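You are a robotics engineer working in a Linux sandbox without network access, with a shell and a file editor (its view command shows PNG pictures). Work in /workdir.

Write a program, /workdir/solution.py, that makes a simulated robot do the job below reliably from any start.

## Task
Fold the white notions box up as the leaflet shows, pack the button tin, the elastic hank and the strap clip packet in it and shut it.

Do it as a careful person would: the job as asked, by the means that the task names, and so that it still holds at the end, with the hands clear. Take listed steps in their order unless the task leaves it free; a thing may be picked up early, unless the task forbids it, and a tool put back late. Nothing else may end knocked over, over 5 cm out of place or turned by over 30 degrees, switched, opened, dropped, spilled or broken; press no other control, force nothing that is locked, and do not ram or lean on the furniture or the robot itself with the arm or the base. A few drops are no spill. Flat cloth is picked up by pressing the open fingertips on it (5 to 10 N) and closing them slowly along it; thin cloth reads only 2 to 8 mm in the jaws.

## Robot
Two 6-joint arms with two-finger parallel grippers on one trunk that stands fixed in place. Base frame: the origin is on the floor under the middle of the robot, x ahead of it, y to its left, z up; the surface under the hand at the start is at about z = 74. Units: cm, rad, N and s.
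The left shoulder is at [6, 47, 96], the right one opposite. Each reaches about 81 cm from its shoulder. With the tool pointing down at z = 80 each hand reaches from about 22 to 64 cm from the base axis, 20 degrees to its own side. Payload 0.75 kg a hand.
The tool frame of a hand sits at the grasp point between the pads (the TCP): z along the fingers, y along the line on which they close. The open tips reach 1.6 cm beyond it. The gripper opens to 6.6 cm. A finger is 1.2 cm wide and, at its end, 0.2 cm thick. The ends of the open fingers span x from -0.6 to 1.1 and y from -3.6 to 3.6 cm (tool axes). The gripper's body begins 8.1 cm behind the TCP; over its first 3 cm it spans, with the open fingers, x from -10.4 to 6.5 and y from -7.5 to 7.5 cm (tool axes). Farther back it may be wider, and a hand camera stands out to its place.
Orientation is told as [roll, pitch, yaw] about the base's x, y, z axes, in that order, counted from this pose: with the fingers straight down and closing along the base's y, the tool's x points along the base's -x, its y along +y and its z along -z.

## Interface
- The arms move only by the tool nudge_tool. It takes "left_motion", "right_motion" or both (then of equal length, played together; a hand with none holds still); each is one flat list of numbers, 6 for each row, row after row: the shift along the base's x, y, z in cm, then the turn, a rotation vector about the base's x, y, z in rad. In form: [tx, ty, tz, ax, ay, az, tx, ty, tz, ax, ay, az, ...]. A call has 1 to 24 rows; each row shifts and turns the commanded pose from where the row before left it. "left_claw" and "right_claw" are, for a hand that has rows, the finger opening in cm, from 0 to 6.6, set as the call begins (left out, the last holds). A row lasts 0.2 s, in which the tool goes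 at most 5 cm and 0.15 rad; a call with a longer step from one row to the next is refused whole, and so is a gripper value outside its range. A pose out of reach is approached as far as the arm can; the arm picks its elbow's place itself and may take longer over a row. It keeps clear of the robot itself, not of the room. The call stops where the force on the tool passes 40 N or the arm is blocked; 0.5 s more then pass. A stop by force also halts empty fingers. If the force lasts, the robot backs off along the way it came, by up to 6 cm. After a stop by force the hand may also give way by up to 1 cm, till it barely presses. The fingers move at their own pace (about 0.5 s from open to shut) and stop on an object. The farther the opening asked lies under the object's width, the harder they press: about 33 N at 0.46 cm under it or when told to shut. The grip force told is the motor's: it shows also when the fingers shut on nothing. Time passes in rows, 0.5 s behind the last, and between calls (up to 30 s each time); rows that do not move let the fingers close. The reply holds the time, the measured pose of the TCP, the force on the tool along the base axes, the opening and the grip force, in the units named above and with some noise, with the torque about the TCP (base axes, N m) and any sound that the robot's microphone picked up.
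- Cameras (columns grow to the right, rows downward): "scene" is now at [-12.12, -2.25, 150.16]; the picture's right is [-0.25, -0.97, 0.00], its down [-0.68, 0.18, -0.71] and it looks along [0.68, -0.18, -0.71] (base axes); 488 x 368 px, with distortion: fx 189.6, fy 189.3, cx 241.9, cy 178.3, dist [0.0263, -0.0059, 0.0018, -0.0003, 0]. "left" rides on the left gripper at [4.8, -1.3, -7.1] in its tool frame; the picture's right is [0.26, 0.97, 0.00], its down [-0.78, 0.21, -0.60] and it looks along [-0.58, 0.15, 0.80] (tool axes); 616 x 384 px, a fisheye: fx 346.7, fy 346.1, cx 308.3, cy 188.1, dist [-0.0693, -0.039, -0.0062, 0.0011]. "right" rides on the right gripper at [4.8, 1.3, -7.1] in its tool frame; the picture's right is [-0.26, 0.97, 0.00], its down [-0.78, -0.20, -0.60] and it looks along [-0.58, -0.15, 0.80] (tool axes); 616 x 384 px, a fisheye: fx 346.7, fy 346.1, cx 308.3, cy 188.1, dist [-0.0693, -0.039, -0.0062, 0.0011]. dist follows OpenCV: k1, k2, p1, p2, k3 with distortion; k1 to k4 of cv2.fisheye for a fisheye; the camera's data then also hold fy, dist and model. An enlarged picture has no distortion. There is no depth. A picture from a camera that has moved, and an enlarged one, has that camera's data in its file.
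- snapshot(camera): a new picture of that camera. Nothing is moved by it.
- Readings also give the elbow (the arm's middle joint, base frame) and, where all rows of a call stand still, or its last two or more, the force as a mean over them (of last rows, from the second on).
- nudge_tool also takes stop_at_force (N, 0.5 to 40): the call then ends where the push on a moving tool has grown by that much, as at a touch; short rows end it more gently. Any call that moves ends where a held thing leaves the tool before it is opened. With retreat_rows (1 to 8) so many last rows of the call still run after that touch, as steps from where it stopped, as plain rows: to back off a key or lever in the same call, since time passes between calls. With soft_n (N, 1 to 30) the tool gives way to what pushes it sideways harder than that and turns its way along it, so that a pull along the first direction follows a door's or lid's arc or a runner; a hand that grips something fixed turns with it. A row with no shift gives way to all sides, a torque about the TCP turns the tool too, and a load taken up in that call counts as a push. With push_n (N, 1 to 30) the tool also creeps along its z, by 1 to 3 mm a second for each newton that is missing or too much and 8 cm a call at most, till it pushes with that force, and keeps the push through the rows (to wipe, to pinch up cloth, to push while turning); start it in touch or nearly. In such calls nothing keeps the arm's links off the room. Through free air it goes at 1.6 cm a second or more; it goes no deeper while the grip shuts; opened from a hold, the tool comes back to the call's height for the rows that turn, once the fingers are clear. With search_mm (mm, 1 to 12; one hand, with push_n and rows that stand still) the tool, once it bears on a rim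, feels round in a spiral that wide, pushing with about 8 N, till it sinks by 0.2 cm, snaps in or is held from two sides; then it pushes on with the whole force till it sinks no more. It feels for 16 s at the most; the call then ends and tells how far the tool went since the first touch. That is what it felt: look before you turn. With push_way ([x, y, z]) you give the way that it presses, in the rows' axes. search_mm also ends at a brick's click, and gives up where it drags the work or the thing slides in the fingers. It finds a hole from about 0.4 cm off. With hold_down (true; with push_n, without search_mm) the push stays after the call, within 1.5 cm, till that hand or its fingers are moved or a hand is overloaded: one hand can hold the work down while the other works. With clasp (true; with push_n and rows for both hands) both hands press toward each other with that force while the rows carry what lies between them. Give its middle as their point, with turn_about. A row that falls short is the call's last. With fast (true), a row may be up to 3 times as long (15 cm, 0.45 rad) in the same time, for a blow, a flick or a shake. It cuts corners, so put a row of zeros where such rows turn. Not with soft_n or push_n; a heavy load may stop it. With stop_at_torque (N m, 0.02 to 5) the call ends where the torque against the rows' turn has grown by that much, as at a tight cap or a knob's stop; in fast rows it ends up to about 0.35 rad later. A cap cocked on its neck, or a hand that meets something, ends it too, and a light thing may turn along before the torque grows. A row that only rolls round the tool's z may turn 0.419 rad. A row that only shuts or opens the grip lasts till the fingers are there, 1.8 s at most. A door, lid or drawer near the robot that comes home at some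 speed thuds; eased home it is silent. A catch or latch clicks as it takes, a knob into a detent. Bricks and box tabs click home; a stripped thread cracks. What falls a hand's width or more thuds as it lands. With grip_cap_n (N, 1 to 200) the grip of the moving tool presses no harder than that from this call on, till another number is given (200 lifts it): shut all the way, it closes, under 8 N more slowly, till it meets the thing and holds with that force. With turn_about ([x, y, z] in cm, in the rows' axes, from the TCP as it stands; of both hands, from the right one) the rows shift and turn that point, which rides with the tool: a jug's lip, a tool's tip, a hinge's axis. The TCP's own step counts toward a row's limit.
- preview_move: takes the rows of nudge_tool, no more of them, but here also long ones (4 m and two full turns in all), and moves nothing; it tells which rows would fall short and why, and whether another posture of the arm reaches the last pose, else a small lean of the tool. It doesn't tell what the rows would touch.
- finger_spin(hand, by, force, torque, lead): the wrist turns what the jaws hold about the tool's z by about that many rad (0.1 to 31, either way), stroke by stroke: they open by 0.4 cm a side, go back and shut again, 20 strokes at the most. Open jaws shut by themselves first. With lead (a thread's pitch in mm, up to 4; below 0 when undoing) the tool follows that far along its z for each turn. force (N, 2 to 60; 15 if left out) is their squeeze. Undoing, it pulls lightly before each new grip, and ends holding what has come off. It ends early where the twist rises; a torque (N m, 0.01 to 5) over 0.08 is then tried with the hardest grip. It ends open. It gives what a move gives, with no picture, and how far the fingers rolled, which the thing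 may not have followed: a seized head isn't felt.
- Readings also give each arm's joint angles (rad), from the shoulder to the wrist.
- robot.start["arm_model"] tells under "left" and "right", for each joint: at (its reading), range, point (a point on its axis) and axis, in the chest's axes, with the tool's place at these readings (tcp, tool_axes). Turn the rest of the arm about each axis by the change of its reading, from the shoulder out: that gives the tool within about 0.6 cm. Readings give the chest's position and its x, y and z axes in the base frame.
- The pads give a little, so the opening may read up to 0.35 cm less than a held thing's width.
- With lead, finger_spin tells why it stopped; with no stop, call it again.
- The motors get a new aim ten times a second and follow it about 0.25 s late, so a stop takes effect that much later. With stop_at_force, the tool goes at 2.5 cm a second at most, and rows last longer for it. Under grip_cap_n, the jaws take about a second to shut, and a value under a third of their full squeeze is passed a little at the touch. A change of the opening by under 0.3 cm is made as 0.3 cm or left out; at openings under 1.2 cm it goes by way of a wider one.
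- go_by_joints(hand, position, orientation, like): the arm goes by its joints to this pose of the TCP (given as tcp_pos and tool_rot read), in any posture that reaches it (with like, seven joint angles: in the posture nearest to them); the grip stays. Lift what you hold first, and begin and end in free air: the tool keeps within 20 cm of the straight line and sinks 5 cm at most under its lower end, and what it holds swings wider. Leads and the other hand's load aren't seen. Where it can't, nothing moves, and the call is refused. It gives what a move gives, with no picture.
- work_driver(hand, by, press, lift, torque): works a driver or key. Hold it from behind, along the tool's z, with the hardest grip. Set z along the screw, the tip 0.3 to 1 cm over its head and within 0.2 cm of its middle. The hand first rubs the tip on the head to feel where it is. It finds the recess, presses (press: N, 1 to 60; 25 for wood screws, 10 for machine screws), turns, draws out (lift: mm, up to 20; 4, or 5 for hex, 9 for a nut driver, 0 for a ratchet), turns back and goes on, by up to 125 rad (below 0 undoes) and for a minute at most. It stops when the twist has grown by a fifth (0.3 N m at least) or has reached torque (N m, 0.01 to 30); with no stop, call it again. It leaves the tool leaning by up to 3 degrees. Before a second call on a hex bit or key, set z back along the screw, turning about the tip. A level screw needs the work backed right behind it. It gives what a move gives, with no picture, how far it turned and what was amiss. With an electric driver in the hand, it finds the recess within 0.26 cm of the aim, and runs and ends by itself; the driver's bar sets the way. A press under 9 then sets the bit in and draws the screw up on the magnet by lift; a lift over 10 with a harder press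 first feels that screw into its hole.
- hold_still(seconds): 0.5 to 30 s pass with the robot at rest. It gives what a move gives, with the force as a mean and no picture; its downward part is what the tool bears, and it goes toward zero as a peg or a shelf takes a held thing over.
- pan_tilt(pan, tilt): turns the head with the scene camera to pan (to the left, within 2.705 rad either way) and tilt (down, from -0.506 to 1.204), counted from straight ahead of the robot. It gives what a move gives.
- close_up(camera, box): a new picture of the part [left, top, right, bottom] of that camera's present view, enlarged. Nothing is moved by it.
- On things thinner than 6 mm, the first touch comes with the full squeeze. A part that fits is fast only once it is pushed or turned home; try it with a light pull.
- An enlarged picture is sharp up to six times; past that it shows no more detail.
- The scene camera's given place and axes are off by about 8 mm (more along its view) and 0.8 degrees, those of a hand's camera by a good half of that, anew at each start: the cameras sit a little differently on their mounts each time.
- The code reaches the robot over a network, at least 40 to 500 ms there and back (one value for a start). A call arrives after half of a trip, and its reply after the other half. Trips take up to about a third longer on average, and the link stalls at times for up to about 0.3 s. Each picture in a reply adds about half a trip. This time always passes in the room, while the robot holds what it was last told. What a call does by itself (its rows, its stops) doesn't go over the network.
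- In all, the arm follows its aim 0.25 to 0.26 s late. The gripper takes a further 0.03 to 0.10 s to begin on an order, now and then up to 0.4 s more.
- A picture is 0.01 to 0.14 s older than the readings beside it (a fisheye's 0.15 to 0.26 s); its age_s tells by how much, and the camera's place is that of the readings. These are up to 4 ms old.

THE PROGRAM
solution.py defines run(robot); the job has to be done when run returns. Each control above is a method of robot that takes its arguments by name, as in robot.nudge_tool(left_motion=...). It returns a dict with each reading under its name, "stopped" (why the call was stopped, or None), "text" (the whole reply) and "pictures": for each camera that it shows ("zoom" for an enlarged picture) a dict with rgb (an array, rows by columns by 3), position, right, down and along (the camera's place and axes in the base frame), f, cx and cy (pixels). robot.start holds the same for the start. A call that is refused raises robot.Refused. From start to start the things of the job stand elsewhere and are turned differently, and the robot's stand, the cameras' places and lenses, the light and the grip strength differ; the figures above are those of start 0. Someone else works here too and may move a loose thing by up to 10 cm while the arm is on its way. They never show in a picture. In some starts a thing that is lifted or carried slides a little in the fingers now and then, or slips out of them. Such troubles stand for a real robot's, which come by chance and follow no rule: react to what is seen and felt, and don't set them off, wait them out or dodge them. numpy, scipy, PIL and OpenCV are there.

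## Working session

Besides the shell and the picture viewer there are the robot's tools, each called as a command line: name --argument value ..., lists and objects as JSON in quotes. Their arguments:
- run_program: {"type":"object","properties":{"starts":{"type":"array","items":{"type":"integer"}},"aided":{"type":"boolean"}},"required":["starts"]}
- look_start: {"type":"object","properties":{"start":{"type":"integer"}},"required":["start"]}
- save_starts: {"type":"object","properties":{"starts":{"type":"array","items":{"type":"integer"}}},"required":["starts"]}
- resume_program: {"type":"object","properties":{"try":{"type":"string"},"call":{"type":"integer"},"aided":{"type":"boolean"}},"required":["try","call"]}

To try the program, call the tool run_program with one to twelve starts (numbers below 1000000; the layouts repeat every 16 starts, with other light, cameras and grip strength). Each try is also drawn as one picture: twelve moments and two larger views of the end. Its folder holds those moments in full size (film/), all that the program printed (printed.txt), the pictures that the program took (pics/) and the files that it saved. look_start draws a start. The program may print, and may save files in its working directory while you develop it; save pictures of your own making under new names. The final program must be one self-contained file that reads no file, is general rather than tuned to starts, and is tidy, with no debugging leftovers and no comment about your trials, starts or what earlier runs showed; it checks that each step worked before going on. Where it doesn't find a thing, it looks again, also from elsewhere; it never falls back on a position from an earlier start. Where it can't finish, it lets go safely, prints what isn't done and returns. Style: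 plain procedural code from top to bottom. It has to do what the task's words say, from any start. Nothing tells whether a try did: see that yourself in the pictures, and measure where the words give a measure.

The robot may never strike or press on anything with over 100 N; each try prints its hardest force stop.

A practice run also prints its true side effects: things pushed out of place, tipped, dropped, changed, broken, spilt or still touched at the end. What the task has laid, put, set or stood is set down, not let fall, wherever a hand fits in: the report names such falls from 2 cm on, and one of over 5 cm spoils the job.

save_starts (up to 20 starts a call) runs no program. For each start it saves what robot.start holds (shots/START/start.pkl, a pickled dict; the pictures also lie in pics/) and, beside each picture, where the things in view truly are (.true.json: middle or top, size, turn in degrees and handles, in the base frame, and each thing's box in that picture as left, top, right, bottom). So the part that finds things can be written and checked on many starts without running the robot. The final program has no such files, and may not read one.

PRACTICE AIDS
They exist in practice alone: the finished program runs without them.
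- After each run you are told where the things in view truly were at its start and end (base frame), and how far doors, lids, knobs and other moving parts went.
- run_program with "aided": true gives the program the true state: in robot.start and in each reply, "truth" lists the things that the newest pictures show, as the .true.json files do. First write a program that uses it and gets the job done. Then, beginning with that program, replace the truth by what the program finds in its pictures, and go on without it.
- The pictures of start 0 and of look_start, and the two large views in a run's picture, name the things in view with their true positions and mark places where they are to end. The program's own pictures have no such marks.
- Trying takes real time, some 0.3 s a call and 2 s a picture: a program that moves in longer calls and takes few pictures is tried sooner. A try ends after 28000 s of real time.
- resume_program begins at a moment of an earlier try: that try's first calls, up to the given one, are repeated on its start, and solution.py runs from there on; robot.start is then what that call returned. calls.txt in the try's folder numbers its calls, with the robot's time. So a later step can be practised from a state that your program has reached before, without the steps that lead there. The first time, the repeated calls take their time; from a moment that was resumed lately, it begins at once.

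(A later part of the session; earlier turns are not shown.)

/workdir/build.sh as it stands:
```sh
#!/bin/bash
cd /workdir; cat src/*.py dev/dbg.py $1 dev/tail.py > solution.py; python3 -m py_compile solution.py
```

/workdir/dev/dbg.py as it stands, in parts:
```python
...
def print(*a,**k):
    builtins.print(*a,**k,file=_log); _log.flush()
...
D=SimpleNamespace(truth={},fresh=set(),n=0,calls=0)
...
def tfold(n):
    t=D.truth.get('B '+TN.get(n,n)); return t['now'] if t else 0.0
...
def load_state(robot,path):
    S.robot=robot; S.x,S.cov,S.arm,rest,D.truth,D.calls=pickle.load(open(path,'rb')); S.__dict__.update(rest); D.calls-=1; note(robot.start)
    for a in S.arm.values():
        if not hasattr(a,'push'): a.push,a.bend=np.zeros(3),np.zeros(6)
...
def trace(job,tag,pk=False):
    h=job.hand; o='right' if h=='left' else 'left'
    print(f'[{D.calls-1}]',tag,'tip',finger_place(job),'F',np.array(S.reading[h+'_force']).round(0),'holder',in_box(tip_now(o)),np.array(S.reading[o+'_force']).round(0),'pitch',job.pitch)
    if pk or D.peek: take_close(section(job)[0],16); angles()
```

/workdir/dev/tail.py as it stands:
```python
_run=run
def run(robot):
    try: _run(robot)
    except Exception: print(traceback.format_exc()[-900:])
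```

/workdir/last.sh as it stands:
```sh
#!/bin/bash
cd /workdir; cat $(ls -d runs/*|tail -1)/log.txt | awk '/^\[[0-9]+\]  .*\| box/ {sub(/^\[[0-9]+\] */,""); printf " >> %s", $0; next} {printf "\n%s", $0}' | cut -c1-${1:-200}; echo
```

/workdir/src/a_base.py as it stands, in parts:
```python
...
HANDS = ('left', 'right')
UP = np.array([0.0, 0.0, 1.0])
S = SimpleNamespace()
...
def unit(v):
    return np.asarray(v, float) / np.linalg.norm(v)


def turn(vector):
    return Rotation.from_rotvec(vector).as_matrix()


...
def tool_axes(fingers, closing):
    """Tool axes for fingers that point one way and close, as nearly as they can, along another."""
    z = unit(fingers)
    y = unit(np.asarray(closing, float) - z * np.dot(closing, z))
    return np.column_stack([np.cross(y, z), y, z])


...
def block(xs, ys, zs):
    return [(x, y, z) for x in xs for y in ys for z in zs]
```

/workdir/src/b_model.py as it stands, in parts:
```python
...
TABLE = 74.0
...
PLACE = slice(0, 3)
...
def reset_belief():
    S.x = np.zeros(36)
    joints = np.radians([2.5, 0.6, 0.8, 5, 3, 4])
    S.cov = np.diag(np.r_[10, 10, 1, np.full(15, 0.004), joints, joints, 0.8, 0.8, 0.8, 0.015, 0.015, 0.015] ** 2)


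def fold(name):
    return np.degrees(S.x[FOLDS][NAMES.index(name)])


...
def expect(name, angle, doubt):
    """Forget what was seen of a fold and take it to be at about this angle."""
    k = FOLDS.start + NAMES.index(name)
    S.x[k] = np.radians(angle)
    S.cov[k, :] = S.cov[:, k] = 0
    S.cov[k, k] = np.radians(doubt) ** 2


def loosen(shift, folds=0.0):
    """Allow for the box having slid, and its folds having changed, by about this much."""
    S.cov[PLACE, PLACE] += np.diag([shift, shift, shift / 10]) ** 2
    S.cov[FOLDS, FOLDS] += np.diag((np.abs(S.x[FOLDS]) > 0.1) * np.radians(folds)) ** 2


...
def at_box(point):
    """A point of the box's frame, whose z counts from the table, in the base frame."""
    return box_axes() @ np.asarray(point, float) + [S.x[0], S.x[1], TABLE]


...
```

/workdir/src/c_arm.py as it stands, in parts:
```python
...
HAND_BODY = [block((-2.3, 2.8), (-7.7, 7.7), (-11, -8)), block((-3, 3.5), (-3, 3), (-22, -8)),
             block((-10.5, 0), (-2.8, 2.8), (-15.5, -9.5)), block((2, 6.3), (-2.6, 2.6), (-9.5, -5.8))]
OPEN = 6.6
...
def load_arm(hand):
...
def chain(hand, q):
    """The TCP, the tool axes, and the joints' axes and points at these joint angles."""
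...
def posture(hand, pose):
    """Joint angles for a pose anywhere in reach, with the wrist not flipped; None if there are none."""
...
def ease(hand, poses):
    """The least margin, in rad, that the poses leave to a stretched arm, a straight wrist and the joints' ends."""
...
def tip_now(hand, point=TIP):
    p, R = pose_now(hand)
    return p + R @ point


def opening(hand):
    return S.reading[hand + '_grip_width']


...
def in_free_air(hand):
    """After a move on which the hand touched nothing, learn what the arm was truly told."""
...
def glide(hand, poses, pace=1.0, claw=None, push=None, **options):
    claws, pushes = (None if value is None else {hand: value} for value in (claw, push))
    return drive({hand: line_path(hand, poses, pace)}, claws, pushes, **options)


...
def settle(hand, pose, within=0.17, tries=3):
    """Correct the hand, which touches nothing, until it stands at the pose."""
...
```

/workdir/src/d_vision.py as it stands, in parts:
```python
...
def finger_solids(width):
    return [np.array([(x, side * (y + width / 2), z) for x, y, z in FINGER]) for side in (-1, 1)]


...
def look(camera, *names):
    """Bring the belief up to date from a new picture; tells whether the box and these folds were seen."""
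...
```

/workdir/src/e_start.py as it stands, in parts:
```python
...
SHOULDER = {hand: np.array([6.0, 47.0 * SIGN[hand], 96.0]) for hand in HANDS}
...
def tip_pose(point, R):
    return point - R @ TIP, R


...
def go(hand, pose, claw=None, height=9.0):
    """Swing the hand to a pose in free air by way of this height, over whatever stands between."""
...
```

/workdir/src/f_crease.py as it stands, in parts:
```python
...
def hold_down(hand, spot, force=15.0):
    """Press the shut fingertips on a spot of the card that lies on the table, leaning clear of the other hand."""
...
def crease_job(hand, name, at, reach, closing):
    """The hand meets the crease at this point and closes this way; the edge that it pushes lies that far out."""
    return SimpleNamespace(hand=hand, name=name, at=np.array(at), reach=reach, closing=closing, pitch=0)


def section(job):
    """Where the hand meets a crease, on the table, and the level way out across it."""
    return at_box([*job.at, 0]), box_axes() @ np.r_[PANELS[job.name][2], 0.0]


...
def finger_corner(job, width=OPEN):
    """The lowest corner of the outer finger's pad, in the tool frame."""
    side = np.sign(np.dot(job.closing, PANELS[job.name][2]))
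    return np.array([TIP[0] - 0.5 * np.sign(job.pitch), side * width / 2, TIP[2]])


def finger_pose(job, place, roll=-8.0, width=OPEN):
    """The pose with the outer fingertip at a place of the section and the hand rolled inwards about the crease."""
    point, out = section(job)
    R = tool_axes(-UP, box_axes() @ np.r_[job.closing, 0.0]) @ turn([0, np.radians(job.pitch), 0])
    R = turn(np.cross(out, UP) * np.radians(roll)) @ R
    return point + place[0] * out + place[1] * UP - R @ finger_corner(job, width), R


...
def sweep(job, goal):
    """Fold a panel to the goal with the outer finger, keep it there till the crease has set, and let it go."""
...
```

```bash
cd /workdir; cat > dev/e19.py <<'E'
def pinch_pose(job,inward,height,roll,width):
    """inner tip"""
    r=np.radians(roll)
    return finger_pose(job,[-inward+width*np.cos(r),height+width*np.sin(r)],roll,width)
def lift_edge(job,squeeze=10,press=15,top=22):
    hand=job.hand; a=OPEN-job.reach-0.5; r0=-2.6
    glide(hand,[pinch_pose(job,a,6,r0,OPEN),pinch_pose(job,a,1.2,r0,OPEN)],1.5,OPEN); in_free_air(hand)
    settle(hand,pinch_pose(job,a,1.2,r0,OPEN))
    glide(hand,[pinch_pose(job,a,.3,r0,OPEN)],.6)
    glide(hand,[pinch_pose(job,a,.3,r0,OPEN)]*3,push=-press*UP); tr(job,'down')
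    w=a+job.reach
    glide(hand,[pinch_pose(job,a,.3,r0,w)]*4,1,w-1.2,grip_cap_n=squeeze); tr(job,'pinched')
    for part in np.array_split(np.arange(0,top+1,3),4 if D.peek else 1):
        glide(hand,[pinch_pose(job,a,.3,r,w-r/60) for r in part],3); tr(job,f'roll {part[-1]}')
    glide(hand,[pinch_pose(job,a,.3,top-8,OPEN),pinch_pose(job,a,.3,3,OPEN)],3,OPEN,push=0)
    glide(hand,[pinch_pose(job,a,6,-8,OPEN)],1.5); in_free_air(hand); tr(job,'away',True)
def tr(job,tag,pk=False):
    h=job.hand; point,out=section(job); w=opening(h)
    c=finger_corner(job,w)*[1,-1,1]; v=tip_now(h,c)-point
    trace(job,f'{tag} in ({v@out:.2f},{v[2]:.2f}) w {w} g {S.reading[h+"_grasp_force"]}',pk)
def run(robot):
    load_state(robot,'/workdir/runs/030_start10/state.pkl')
    D.peek=True
    hold_down('right',(2,-4),20)
    for name,s in (('near side',-1),('far side',1)):
        job=crease_job('left',name,(8.15*s,5),4.2,(1,0)); job.pitch=-16
        go('left', finger_pose(job, [job.reach + 0.9, 6.0]), OPEN)
        loosen(.3); look('left')
        for k in range(2):
            lift_edge(job,10+5*k)
            loosen(.5); expect(job.name,10,10); look('left',name)
            if fold(name)>6: break
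        sweep(job,148)
        loosen(.5); expect(job.name,tfold(name),10); look('left',name)
E
./build.sh dev/e19.py
```

```text
(no output)
```

resume_program --try "030_start10" --call 45 --aided true

```text
start 10: the program ran to its end; ended at 206 s after 136 calls; force stops 0; side effects: notions box is still touched; picture: runs/037_start10/film.png
truly, at the start (base frame, cm): white notions box middle [40.4, 8.5, 74.1], turned 180.0 degrees; button tin middle [33.7, 36.0, 75.0], turned -88.0 degrees; white notions box inside top [40.4, 8.3, 74.3], turned 180.0 degrees; elastic hank middle [44.0, 38.2, 74.9], turned -96.0 degrees; strap clip packet middle [42.7, -33.1, 75.0], turned -77.0 degrees; white notions box inner wall middle [40.4, 24.2, 74.1], turned to 0.0 degrees (shut 90.0, open 0.0); white notions box wall top middle [40.4, 21.8, 74.1], turned to -0.0 degrees (shut 90.0, open 0.0); white notions box front wall middle [40.4, 19.3, 74.1], turned to -0.0 degrees (shut 90.0, open 0.0); white notions box right front ear middle [30.1, 19.5, 74.1], turned to -0.0 degrees (shut 90.0, open 0.0); white notions box left front ear middle [50.7, 19.5, 74.1], turned to -0.0 degrees (shut 90.0, open 0.0); white notions box right back ear middle [30.1, -2.3, 74.1], turned to 0.0 degrees (shut 90.0, open 0.0); white notions box right side middle [30.1, 8.5, 74.1], turned to 0.0 degrees (shut 90.0, open 0.0); white notions box right lid wing middle [31.0, -12.9, 74.1], turned to 0.0 degrees (shut 90.0, open 0.0); white notions box back wall middle [40.4, -2.4, 74.1], turned to -0.0 degrees (shut 90.0, open 0.0); white notions box lid middle [40.4, -12.7, 74.1], turned to 0.0 degrees (shut 90.0, open 0.0); white notions box left side middle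 [50.7, 8.4, 74.1], turned to 0.0 degrees (shut 90.0, open 0.0)
truly, at the end (base frame, cm): white notions box middle [37.9, 3.5, 74.1], turned -179.0 degrees; button tin middle [33.7, 36.0, 75.0], turned -88.0 degrees; white notions box inside top [37.9, 3.4, 74.3], turned -179.0 degrees; elastic hank middle [44.0, 38.2, 74.9], turned -96.0 degrees; strap clip packet middle [42.7, -33.1, 75.0], turned -77.0 degrees; white notions box back wall middle [38.1, -7.3, 74.2], turned to 0.4 degrees (shut 90.0, open 0.0); white notions box left side middle [48.2, 3.7, 74.2], turned to 0.9 degrees (shut 90.0, open 0.0); white notions box left front ear middle [48.0, 14.7, 74.2], turned to 0.0 degrees (shut 90.0, open 0.0); white notions box left back ear middle [48.3, -7.1, 74.2], turned to 0.2 degrees (shut 90.0, open 0.0); white notions box right side middle [29.4, 3.4, 76.3], turned to 81.5 degrees (shut 90.0, open 0.0); white notions box right back ear middle [29.6, -7.3, 76.3], turned to -0.9 degrees (shut 90.0, open 0.0); white notions box front wall middle [37.8, 14.4, 74.2], turned to 0.4 degrees (shut 90.0, open 0.0); white notions box wall top middle [37.7, 16.9, 74.2], turned to -0.0 degrees (shut 90.0, open 0.0); white notions box inner wall middle [37.7, 19.3, 74.2], turned to -0.0 degrees (shut 90.0, open 0.0); white notions box lid middle [38.2, -17.6, 74.2], turned to -0.5 degrees (shut 90.0, open 0.0); white notions box right front ear middle [29.2, 14.5, 76.3], turned to -0.9 degrees (shut 90.0, open 0.0)
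truly, parts that move: white notions box inner wall turns from 90 (shut) to 0 (open) degrees: 0 at the start, 0 to 0 on the way, -0 at the end; white notions box wall top turns from 90 (shut) to 0 (open) degrees: -0 at the start, -0 to -0 on the way, -0 at the end; white notions box front wall turns from 90 (shut) to 0 (open) degrees: -0 at the start, -0 to 0.4 on the way, 0.4 at the end; white notions box right front ear turns from 90 (shut) to 0 (open) degrees: -0 at the start, -6.7 to -0 on the way, -0.9 at the end; white notions box left front ear turns from 90 (shut) to 0 (open) degrees: -0 at the start, -0 to -0 on the way, 0 at the end; white notions box right back ear turns from 90 (shut) to 0 (open) degrees: 0 at the start, -6.7 to 0.1 on the way, -0.9 at the end; white notions box right side turns from 90 (shut) to 0 (open) degrees: 0 at the start, 0 to 137.6 on the way, 81.5 at the end; white notions box right lid wing turns from 90 (shut) to 0 (open) degrees: 0 at the start, 0 to 0.1 on the way, 0.1 at the end
```

```bash
cd /workdir; ./last.sh 230 | grep -v -e truth | sed 's/ pitch -16//; s/array//g' | head -70
```

```text
[52] fit  left share 1.00 n 270 sur 0.7 place [38.33  3.65] -0.4 
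[55] down in (-2.00,0.41) w 6.56 g 0.0 tip [4.56 0.09] F [ 2. -2. 18.] holder [ 2.11 -3.99  0.4 ] [ 4.  5. 20.] >> | box [38.4, 3.5, 74.1] -180.0 0
[57] pinched in (-1.83,0.37) w 6.13 g 7.4 tip [4.29 0.1 ] F [-4.  6. 18.] holder [ 2.11 -4.    0.4 ] [ 3.  4. 22.] >> | box [38.4, 3.5, 74.1] -180.0 0
[59] roll 3 in (-1.81,0.34) w 5.85 g 8.9 tip [4.04 0.6 ] F [-6.  8. 22.] holder [ 2.11 -4.01  0.39] [ 3.  4. 21.] >> near_side=7 | box [38.4, 3.5, 74.1] -180.0 0
[61] roll 9 in (-1.83,0.32) w 5.12 g 0.0 tip [3.23 1.06] F [ 0.  1. 16.] holder [ 2.1  -4.01  0.39] [ 3.  3. 22.] >> | box [38.4, 3.5, 74.1] -180.0 0
[63] roll 15 in (-1.79,0.32) w 4.76 g 0.1 tip [2.84 1.45] F [-2.  3. 16.] holder [ 2.1  -4.01  0.4 ] [ 2.  4. 22.] >> | box [38.4, 3.5, 74.1] -180.0 0
[65] roll 21 in (-1.81,0.31) w 4.74 g 0.0 tip [2.65 1.91] F [-4.  4. 14.] holder [ 2.1  -4.01  0.4 ] [ 3.  4. 22.] >> | box [38.4, 3.5, 74.1] -180.0 0
[68] away in (-1.96,6.04) w 6.6 g 0.1 tip [4.58 5.1 ] F [ 6. -7. -4.] holder [ 2.09 -4.02  0.4 ] [ 2.  4. 22.] >> | box [38.4, 3.5, 74.1] -180.0 0
[70] fit  left share 0.99 n 269 sur 1.0 place [38.26  3.68] -0.5 
[74] down in (-1.88,0.26) w 6.58 g 0.0 tip [ 4.69 -0.04] F [ 1. -3. 17.] holder [ 2.17 -4.04  0.4 ] [ 4.  4. 22.] >> | box [38.4, 3.5, 74.1] -180.0 0
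[76] pinched in (-1.55,0.25) w 5.65 g 11.4 tip [ 4.1  -0.01] F [-7.  7. 20.] holder [ 2.18 -4.06  0.39] [ 3.  3. 22.] >> | box [38.3, 3.5, 74.1] -180.0 0
[78] roll 3 in (-1.47,0.23) w 5.54 g 13.0 tip [4.06 0.49] F [-7.  7. 18.] holder [ 2.18 -4.06  0.39] [ 2.  4. 22.] >> near_side=7 | box [38.3, 3.5, 74.1] -180.0 0
[80] roll 9 in (-1.45,0.19) w 5.48 g 13.4 tip [3.97 1.03] F [-8.  7. 18.] holder [ 2.18 -4.06  0.39] [ 2.  2. 23.] >> near_side=15 | box [38.3, 3.4, 74.1] -180.0 0
[82] roll 15 in (-1.40,0.19) w 5.35 g 10.3 tip [3.77 1.56] F [-8.  7. 18.] holder [ 2.18 -4.07  0.39] [ 3.  3. 23.] >> near_side=23 | box [38.3, 3.4, 74.1] -180.0 0
[84] roll 21 in (-1.38,0.18) w 5.28 g 8.0 tip [3.56 2.05] F [-8.  8. 18.] holder [ 2.18 -4.07  0.39] [ 2.  4. 22.] >> near_side=30 | box [38.3, 3.4, 74.1] -180.0 0
[87] away in (-1.90,5.91) w 6.58 g 0.1 tip [4.62 5.01] F [ 6. -8. -4.] holder [ 2.16 -4.08  0.39] [ 2.  3. 24.] >> near_side=9 | box [38.4, 3.4, 74.1] -180.0 0
[89] fit  left share 1.00 n 274 sur 0.5 place [38.26  3.66] -0.4 near_side=9
[91] down tip [5.21 0.02] F [-2.  5. 18.] holder [ 2.16 -4.07  0.39] [ 3.  3. 22.] >> near_side=9 | box [38.4, 3.4, 74.1] -180.0 0
[93] at edge tip [3.75 0.24] F [-9.  7. -1.] holder [ 2.32 -4.17  0.4 ] [ 2.  2. 21.] >> near_side=9 | box [38.6, 3.4, 74.1] 179.0 0
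[95] to 32 (([3.63, 1.59]), ([-6.49, -2.38])) tip [3.5 1.3] F [ -5.  -1. -11.] holder [ 2.32 -4.17  0.4 ] [ 3.  3. 23.] >> near_side=24 | box [38.6, 3.4, 74.1] 179.0 0
[97] to 56 (([2.5 , 2.72]), ([-4.59, -2.24])) tip [3.16 2.08] F [ -5.   1. -12.] holder [ 2.32 -4.17  0.4 ] [ 3.  2. 23.] >> near_side=33 | box [38.6, 3.4, 74.1] 179.0 0
[99] to 79 (([0.88, 3.16]), ([-4.35, -1.3 ])) tip [2.26 2.81] F [-17.  11.   5.] holder [ 2.42 -4.28  0.4 ] [ 3.  2. 24.] >> near_side=49 | box [38.7, 3.3, 74.1] 179.0 0
[101] to 102 (([-0.49,  3.22]), ([-5.9 , -2.25])) tip [-0.31  3.36] F [-12.   6.   5.] holder [ 2.42 -4.28  0.4 ] [ 3.  2. 23.] >> near_side=86 | box [38.7, 3.3, 74.1] 179.0 0
[103] to 125 (([-1.65,  2.78]), ([-5.71, -5.2 ])) tip [-1.62  2.91] F [-10.   5.   6.] holder [ 2.42 -4.28  0.41] [ 2.  2. 22.] >> near_side=112 | box [38.7, 3.3, 74.1] 179.0 0
[105] to 148 (([-2.55,  1.92]), ([-3.96, -8.22])) tip [-2.48  2.02] F [-8.  2. 10.] holder [ 2.42 -4.28  0.41] [ 2.  3. 23.] >> near_side=135 near_front_ear=-1 near_back_ear=-1 | box [38.7, 3.3, 74.1] 179.0 0
[107] held tip [-2.56  1.98] F [-6.  1.  9.] holder [ 2.42 -4.29  0.4 ] [ 3.  2. 23.] >> near_side=138 near_front_ear=-7 near_back_ear=-7 | box [38.7, 3.2, 74.1] 179.0 0
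[111] POOR FIT left share 0.71 n 183 shows False t 1.1
[113] POOR FIT scene share 0.62 n 127 shows False t 1.1
[113] fit  scene share 0.62 n 127 sur 0.4 place [38.75  3.39] -1.6 near_side=134
[113] POOR FIT left share 0.69 n 166 shows False t 1.1
[113] fit  left share 0.71 n 183 sur 1.6 place [38.55  3.54] -1.5 near_side=129
[117] fit  left share 0.89 n 194 sur 1.7 place [38.94  3.44] -1.9 near_side=129
[122] down in (-1.90,0.27) w 6.58 g 0.5 tip [4.68 0.  ] F [-7.  3. 17.] holder [ 1.91 -4.06  0.4 ] [ 3.  3. 22.] >> near_side=82 near_front_ear=-1 | box [38.7, 3.2, 74.1] 179.0 0
[124] pinched in (-1.70,0.25) w 5.88 g 7.0 tip [4.18 0.04] F [ 6. -5.  4.] holder [ 1.9  -4.07  0.4 ] [ 2.  1. 25.] >> near_side=82 near_front_ear=-1 | box [38.7, 3.2, 74.1] 179.0 0
[126] roll 3 in (-1.49,0.27) w 5.61 g 7.4 tip [4.11 0.6 ] F [10. -9.  4.] holder [ 1.88 -4.05  0.4 ] [ 3.  1. 23.] >> far_side=8 near_side=82 near_front_ear=-1 | box [38.7, 3.2, 74.1] 179.0 0
[128] roll 9 in (-1.08,0.33) w 4.91 g 1.0 tip [3.77 0.94] F [ 8. -4.  6.] holder [ 1.86 -4.03  0.39] [ 2.  1. 23.] >> near_side=82 near_front_ear=-1 | box [38.7, 3.3, 74.1] 179.0 0
[130] roll 15 in (-0.50,0.37) w 4.91 g 0.1 tip [4.24 1.42] F [18. -9.  4.] holder [ 1.82 -4.01  0.39] [ 1.  0. 24.] >> near_side=82 near_front_ear=-1 | box [38.7, 3.3, 74.1] 179.0 0
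[132] roll 21 in (0.12,0.38) w 4.93 g 0.8 tip [4.71 1.87] F [19. -9.  4.] holder [ 1.78 -3.96  0.38] [-1. -2. 25.] >> near_side=82 near_front_ear=-1 | box [38.7, 3.3, 74.1] 179.0 0
[135] away in (-1.81,6.00) w 6.6 g 0.0 tip [4.73 5.11] F [-14.   9.   1.] holder [ 1.7  -3.94  0.38] [-0.  1. 24.] >> near_side=82 near_front_ear=-1 | box [38.5, 3.3, 74.1] 179.0 0
[137] fit  left share 0.90 n 193 sur 1.1 place [38.82  3.49] -1.4 near_side=129
[142] down in (-1.98,0.22) w 6.59 g 0.1 tip [ 4.6  -0.03] F [ 1. -2. 17.] holder [ 1.8  -3.99  0.38] [ 1.  2. 23.] >> near_side=82 near_front_ear=-1 | box [38.5, 3.3, 74.1] 179.0 0
[144] pinched in (-1.18,0.27) w 5.16 g 6.2 tip [3.98 0.14] F [12. -9.  3.] holder [ 1.72 -3.99  0.39] [ 0.  0. 25.] >> far_side=2 near_side=82 near_front_ear=-1 | box [38.4, 3.4, 74.1] 180.0 0
[146] roll 3 in (-1.15,0.25) w 5.07 g 4.8 tip [3.91 0.55] F [ 14. -11.   4.] holder [ 1.69 -3.96  0.39] [ 1.  1. 24.] >> far_side=8 near_side=82 near_front_ear=-1 | box [38.4, 3.4, 74.1] 180.0 0
[148] roll 9 in (-1.05,0.32) w 4.94 g 0.3 tip [3.84 0.94] F [15. -9.  4.] holder [ 1.66 -3.92  0.38] [-1. -0. 23.] >> near_side=82 near_front_ear=-1 | box [38.3, 3.4, 74.1] 180.0 0
[150] roll 15 in (-0.42,0.32) w 4.94 g 0.8 tip [4.36 1.38] F [17. -9.  4.] holder [ 1.62 -3.9   0.38] [-0. -0. 25.] >> near_side=82 near_front_ear=-1 | box [38.3, 3.4, 74.1] 180.0 0
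[152] roll 21 in (0.14,0.41) w 4.94 g 0.2 tip [4.74 1.9 ] F [20. -9.  4.] holder [ 1.58 -3.87  0.39] [-2. -1. 25.] >> near_side=82 near_front_ear=-1 | box [38.3, 3.4, 74.1] 180.0 0
[155] away in (-1.91,6.23) w 6.6 g 0.0 tip [4.62 5.32] F [-13.   8.   2.] holder [ 1.56 -3.87  0.39] [-1.  1. 24.] >> near_side=82 near_front_ear=-1 | box [38.2, 3.4, 74.1] 180.0 0
[157] fit  left share 0.90 n 194 sur 1.2 place [38.57  3.6 ] -0.5 near_side=129
[161] down tip [ 5.   -0.04] F [-2.  1. 12.] holder [ 1.77 -4.01  0.38] [ 0.  1. 23.] >> near_side=82 near_front_ear=-1 | box [38.2, 3.4, 74.1] 180.0 0
[163] at edge tip [4.1  0.15] F [-1.  5. -1.] holder [ 1.76 -4.01  0.39] [-1.  0. 26.] >> far_side=2 near_side=82 near_front_ear=-1 | box [38.2, 3.4, 74.1] -180.0 0
[165] to 30 (([3.7 , 2.07]), ([-6.69, -2.34])) tip [1.85 1.24] F [ 15. -11.  -6.] holder [ 1.64 -3.97  0.38] [ 0. -0. 25.] >> near_side=82 near_front_ear=-1 | box [38.0, 3.5, 74.1] -179.0 0
[167] to 54 (([2.59, 3.12]), ([-4.68, -2.29])) tip [1.4  2.43] F [ 15. -10.  -5.] holder [ 1.64 -3.97  0.38] [-1. -0. 25.] >> near_side=82 near_front_ear=-1 | box [38.0, 3.5, 74.1] -179.0 0
[169] to 77 (([0.97, 3.17]), ([-4.28, -1.36])) tip [0.58 2.54] F [ 18. -11.  -7.] holder [ 1.61 -3.94  0.38] [-0.  0. 26.] >> near_side=82 | box [38.0, 3.5, 74.1] -179.0 0
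[171] to 101 (([-0.44,  3.22]), ([-5.89, -2.16])) tip [-0.48  2.54] F [ 21. -11.  -6.] holder [ 1.55 -3.9   0.4 ] [-1.  0. 25.] >> near_side=82 | box [38.0, 3.5, 74.1] -179.0 0
[173] to 124 (([-1.63,  2.79]), ([-5.72, -5.15])) tip [-1.01  2.56] F [ 23. -11.  -2.] holder [ 1.54 -3.87  0.39] [-1. -1. 26.] >> near_side=82 | box [38.0, 3.5, 74.1] -179.0 0
[175] to 148 (([-2.55,  1.92]), ([-3.96, -8.22])) tip [-1.06  2.06] F [20. -7.  7.] holder [ 1.5  -3.85  0.39] [-2. -1. 25.] >> near_side=82 | box [38.0, 3.5, 74.1] -179.0 0
[177] held tip [-1.17  1.94] F [13. -2.  6.] holder [ 1.42 -3.81  0.39] [-3. -1. 26.] >> near_side=82 | box [37.9, 3.5, 74.1] -179.0 0
[181] fit  left share 0.90 n 189 sur 0.8 place [38.23  3.75] 0.2 near_side=129
```

```bash
cd /workdir; cat dev/lib.py; cat > dev/clear.py <<'E'
exec(open('/workdir/dev/lib.py').read())
from scipy.optimize import nnls
import pickle, itertools
np.set_printoptions(precision=2,suppress=True,linewidth=200)
st=pickle.load(open('/workdir/shots/10/start.pkl','rb'))
S.robot=SimpleNamespace(start=st); S.reading=st; reset_belief(); S.arm={h:load_arm(h) for h in HANDS}
S.x[PLACE]=38,3.5,0
def gap(A,B):
    c=A.mean(0); A=A-c; B=B-c
    M=np.vstack([np.hstack([A.T,-B.T]),np.r_[np.full(len(A),300.),np.zeros(len(B))],np.r_[np.zeros(len(A)),np.full(len(B),300.)]])
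    return nnls(M,np.array([0,0,0,300.,300.]),maxiter=500)[1]
def solids(hand,pose,w):
    q=posture(hand,pose)
    if q is None: return None
    p,R,_,pts=chain(hand,q)
    cube=np.array(block((-3,3),(-3,3),(-3,3)))
    return [np.array(s)@R.T+p for s in finger_solids(w)+HAND_BODY]+[np.vstack([pts[2]+cube,pts[4]+cube])]
def clearance(a,b):
    return min(gap(A,B) for A in a for B in b if np.linalg.norm(A.mean(0)-B.mean(0))<35)
E
python3 - <<'E'
exec(open('/workdir/dev/clear.py').read())
for h in HANDS: print(S.arm[h].range, S.arm[h].point, S.arm[h].tcp)
E
```

```text
import glob,pickle,sys
_src=''.join(open(f).read() for f in sorted(glob.glob('/workdir/src/*.py')))
exec(_src)
np.set_printoptions(precision=2,suppress=True,linewidth=200)
[[-3.05  3.05]
 [-1.82  1.22]
 [ 0.03  3.11]
 [-3.05  3.05]
 [-1.83  2.2 ]
 [-3.05  3.05]] [[  6.    47.    91.2 ]
 [  6.    47.    96.  ]
 [ 11.48  43.76 125.92]
 [ 28.16  33.88 120.99]
 [ 36.5   28.94 118.53]
 [ 36.35  29.03 108.05]] [36.23 29.12 98.56]
[[-3.05  3.05]
 [-1.82  1.22]
 [ 0.03  3.11]
 [-3.05  3.05]
 [-1.83  2.2 ]
 [-3.05  3.05]] [[  6.   -47.    91.19]
 [  6.   -47.    96.  ]
 [ 15.89 -27.23 117.14]
 [ 24.59  -9.83 121.77]
 [ 28.95  -1.13 124.08]
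 [ 28.85  -1.31 113.61]] [ 28.77  -1.47 104.11]
```

```bash
cd /workdir; cat >> dev/clear.py <<'E'
def pinch_pose(job,inward,height,roll,width):
    r=np.radians(roll)
    return finger_pose(job,[-inward+width*np.cos(r),height+width*np.sin(r)],roll,width)
def job_poses(job):
    a=OPEN-job.reach-.5
    return [(pinch_pose(job,a,.3,r,w),w) for r,w in ((-3,6.6),(22,5.5))]+[(finger_pose(job,p),6.6) for p in ([job.reach+1,6],[job.reach+1,0],[1,3],[-3,1.5],[0,6])]
def holder_pose(hand,spot,az,lean,roll):
    point=at_box([*spot,.3])
    away=turn(UP*np.radians(az))@unit((point-SHOULDER[hand])*[1,1,0])
    R=tool_axes(away*np.sin(np.radians(lean))-UP*np.cos(np.radians(lean)),np.cross(UP,away))@turn([0,0,np.radians(roll)])
    return tip_pose(point,R)
def search(jobs,hand,spots,azs=(0,),leans=(25,35),rolls=(0,90,-90,150,-150),top=8):
    W=[[solids(j.hand,p,w) for p,w in job_poses(j)] for j in jobs]
    for j in jobs: print(j.name,'ease',ease(j.hand,[p for p,w in job_poses(j)]))
    res=[]
    for spot,az,lean,roll in itertools.product(spots,azs,leans,rolls):
        pose=holder_pose(hand,spot,az,lean,roll); e=ease(hand,[pose])
        if e<.12: continue
        H=solids(hand,pose,0); low=min(s[:,2].min() for s in H[2:])-TABLE; xmin=min(s[:,0].min() for s in H[:6])
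        c=[min(clearance(H,w) for w in Wj) for Wj in W]
        res.append((min(c),c,spot,az,lean,roll,e,low,xmin))
    res.sort(key=lambda r:-r[0])
    for r in res[:top]: print(np.array(r[1]),r[2:6],'ease %.2f low %.1f xmin %.1f'%r[6:])
    return res
E
python3 - <<'E'
exec(open('/workdir/dev/clear.py').read())
jobs=[]
for name,s in (('near side',-1),('far side',1)):
    j=crease_job('left',name,(8.15*s,5),4.2,(1,0)); j.pitch=-16; jobs.append(j)
r=search(jobs,'right',[(2,-4)],leans=(25,),rolls=(0,),top=1)
r=search(jobs,'right',[(0,-3),(0,-5),(-2,-4)],leans=(25,35,45),top=50)
E
```

```text
near side ease 0.2439536756599289
far side ease 0.220717506123008
[0. 0.] ((2, -4), 0, 25, 0) ease 0.35 low 4.5 xmin 29.3
near side ease 0.2439536756599289
far side ease 0.220717506123008
[3.64 4.23] ((0, -5), 0, 45, 150) ease 0.12 low 0.5 xmin 25.5
[3.48 5.15] ((-2, -4), 0, 45, 150) ease 0.13 low 0.5 xmin 23.9
[2.75 4.38] ((0, -5), 0, 45, -150) ease 0.12 low 0.5 xmin 21.4
[2.08 4.03] ((-2, -4), 0, 45, 90) ease 0.12 low 1.6 xmin 23.1
[2.07 4.03] ((-2, -4), 0, 45, -90) ease 0.12 low 1.6 xmin 19.3
[1.99 4.56] ((-2, -4), 0, 45, -150) ease 0.13 low 0.5 xmin 19.8
[0.67 1.12] ((0, -5), 0, 25, 150) ease 0.28 low 5.8 xmin 27.4
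[0.24 2.79] ((-2, -4), 0, 25, 150) ease 0.27 low 5.8 xmin 25.6
[0. 0.] ((0, -3), 0, 25, 0) ease 0.34 low 4.5 xmin 27.4
[0. 0.] ((0, -3), 0, 25, 90) ease 0.33 low 5.7 xmin 28.3
[0. 0.] ((0, -3), 0, 25, -90) ease 0.33 low 5.7 xmin 23.6
[0.  0.9] ((0, -3), 0, 25, 150) ease 0.32 low 5.8 xmin 27.5
[0. 0.] ((0, -3), 0, 25, -150) ease 0.32 low 5.8 xmin 23.4
[0. 0.] ((0, -5), 0, 25, 0) ease 0.30 low 4.5 xmin 27.3
[0. 0.] ((0, -5), 0, 25, 90) ease 0.29 low 5.7 xmin 28.1
[0. 0.] ((0, -5), 0, 25, -90) ease 0.29 low 5.7 xmin 23.5
[0.   1.57] ((0, -5), 0, 25, -150) ease 0.28 low 5.8 xmin 23.3
[0. 0.] ((-2, -4), 0, 25, 0) ease 0.29 low 4.5 xmin 25.4
[0.  0.1] ((-2, -4), 0, 25, 90) ease 0.28 low 5.7 xmin 26.4
[0.  0.1] ((-2, -4), 0, 25, -90) ease 0.28 low 5.7 xmin 21.6
[0.   1.71] ((-2, -4), 0, 25, -150) ease 0.27 low 5.8 xmin 21.6
```

```bash
cd /workdir; python3 - <<'E'
exec(open('/workdir/dev/clear.py').read())
for pitch in (-16,-24):
  jobs=[]
  for name,s in (('near side',-1),('far side',1)):
    j=crease_job('left',name,(8.15*s,5),4.2,(1,0)); j.pitch=pitch; jobs.append(j)
  r=search(jobs,'right',[(0,-5),(0,-7)],azs=(0,20,35),leans=(25,35),rolls=(0,60,-60,120,-120,165),top=7)
E
```

```text
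near side ease 0.2439536756599289
far side ease 0.220717506123008
[4.59 4.53] ((0, -7), 20, 35, 165) ease 0.18 low 3.0 xmin 28.3
[4.66 4.31] ((0, -7), 35, 35, 165) ease 0.38 low 3.0 xmin 29.8
[4.76 3.78] ((0, -7), 20, 35, 120) ease 0.18 low 3.6 xmin 28.9
[4.27 3.31] ((0, -7), 35, 35, 120) ease 0.39 low 3.6 xmin 31.4
[3.97 3.25] ((0, -7), 35, 35, -60) ease 0.36 low 3.3 xmin 27.1
[3.22 4.18] ((0, -7), 35, 35, -120) ease 0.38 low 3.6 xmin 27.0
[3.18 4.1 ] ((0, -7), 35, 35, 60) ease 0.39 low 3.3 xmin 31.3
near side ease 0.08423984669357742
far side ease 0.14002832516668884
[6.73 6.69] ((0, -7), 20, 35, 165) ease 0.18 low 3.0 xmin 28.3
[6.66 6.45] ((0, -7), 35, 35, 165) ease 0.38 low 3.0 xmin 29.8
[6.39 5.94] ((0, -7), 20, 35, 120) ease 0.18 low 3.6 xmin 28.9
[5.9  5.46] ((0, -7), 35, 35, 120) ease 0.39 low 3.6 xmin 31.4
[5.82 5.41] ((0, -7), 35, 35, -60) ease 0.36 low 3.3 xmin 27.1
[5.38 5.81] ((0, -7), 35, 35, -120) ease 0.38 low 3.6 xmin 27.0
[5.33 5.73] ((0, -7), 35, 35, 60) ease 0.39 low 3.3 xmin 31.3
```

```bash
cd /workdir; cat > tmp/s1.py <<'E'
exec(open('/workdir/dev/clear.py').read())
import sys
for closing,pitch in (((1,0),-16),((-1,0),16)):
  for name,s in (('near side',-1),('far side',1)):
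    j=crease_job('left',name,(8.15*s,4),4.2,closing); j.pitch=pitch
    print('---',closing)
    r=search([j],'right',[(0,-4),(-4*s,-3),(-6*s,-3)],azs=(0,35,-30),leans=(25,35),rolls=(0,90,-90,160),top=6)
E
python3 tmp/s1.py
```

```text
--- (1, 0)
near side ease 0.26316248213749927
[3.54] ((6, -3), 35, 35, 90) ease 0.32 low 3.7 xmin 37.5
[3.45] ((6, -3), 35, 35, -90) ease 0.15 low 3.7 xmin 32.4
[2.92] ((6, -3), 35, 35, 160) ease 0.32 low 3.0 xmin 35.4
[2.6] ((6, -3), 35, 25, 160) ease 0.29 low 5.7 xmin 35.6
[2.17] ((6, -3), 35, 25, 90) ease 0.28 low 5.7 xmin 37.6
[2.12] ((6, -3), 35, 35, 0) ease 0.32 low 2.9 xmin 35.7
--- (1, 0)
far side ease 0.19431562482813147
[5.16] ((-6, -3), -30, 35, 160) ease 0.31 low 3.0 xmin 16.4
[4.67] ((-6, -3), -30, 35, -90) ease 0.32 low 3.7 xmin 16.0
[3.8] ((-4, -3), -30, 35, 160) ease 0.32 low 3.0 xmin 18.1
[3.69] ((-6, -3), -30, 25, 160) ease 0.41 low 5.7 xmin 17.8
[3.27] ((-4, -3), -30, 35, -90) ease 0.33 low 3.7 xmin 18.2
[3.23] ((-6, -3), 35, 35, 90) ease 0.39 low 3.7 xmin 26.3
--- (-1, 0)
near side ease 0.2466015454428873
[4.71] ((6, -3), 35, 35, 90) ease 0.32 low 3.7 xmin 37.5
[4.62] ((6, -3), 35, 35, -90) ease 0.15 low 3.7 xmin 32.4
[4.46] ((6, -3), 35, 35, 0) ease 0.32 low 2.9 xmin 35.7
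[4.06] ((6, -3), 35, 35, 160) ease 0.32 low 3.0 xmin 35.4
[3.45] ((4, -3), 35, 35, 160) ease 0.36 low 3.0 xmin 33.6
[3.28] ((0, -4), 35, 35, 90) ease 0.42 low 3.7 xmin 32.0
--- (-1, 0)
far side ease 0.20745809099150914
[5.22] ((-6, -3), -30, 35, 160) ease 0.31 low 3.0 xmin 16.4
[4.75] ((-6, -3), -30, 35, -90) ease 0.32 low 3.7 xmin 16.0
[4.61] ((-6, -3), 35, 35, 90) ease 0.39 low 3.7 xmin 26.3
[4.48] ((-6, -3), 35, 35, 0) ease 0.39 low 2.9 xmin 24.7
[3.95] ((-4, -3), -30, 35, -90) ease 0.33 low 3.7 xmin 18.2
[3.87] ((-6, -3), -30, 35, 0) ease 0.32 low 2.9 xmin 16.6
```

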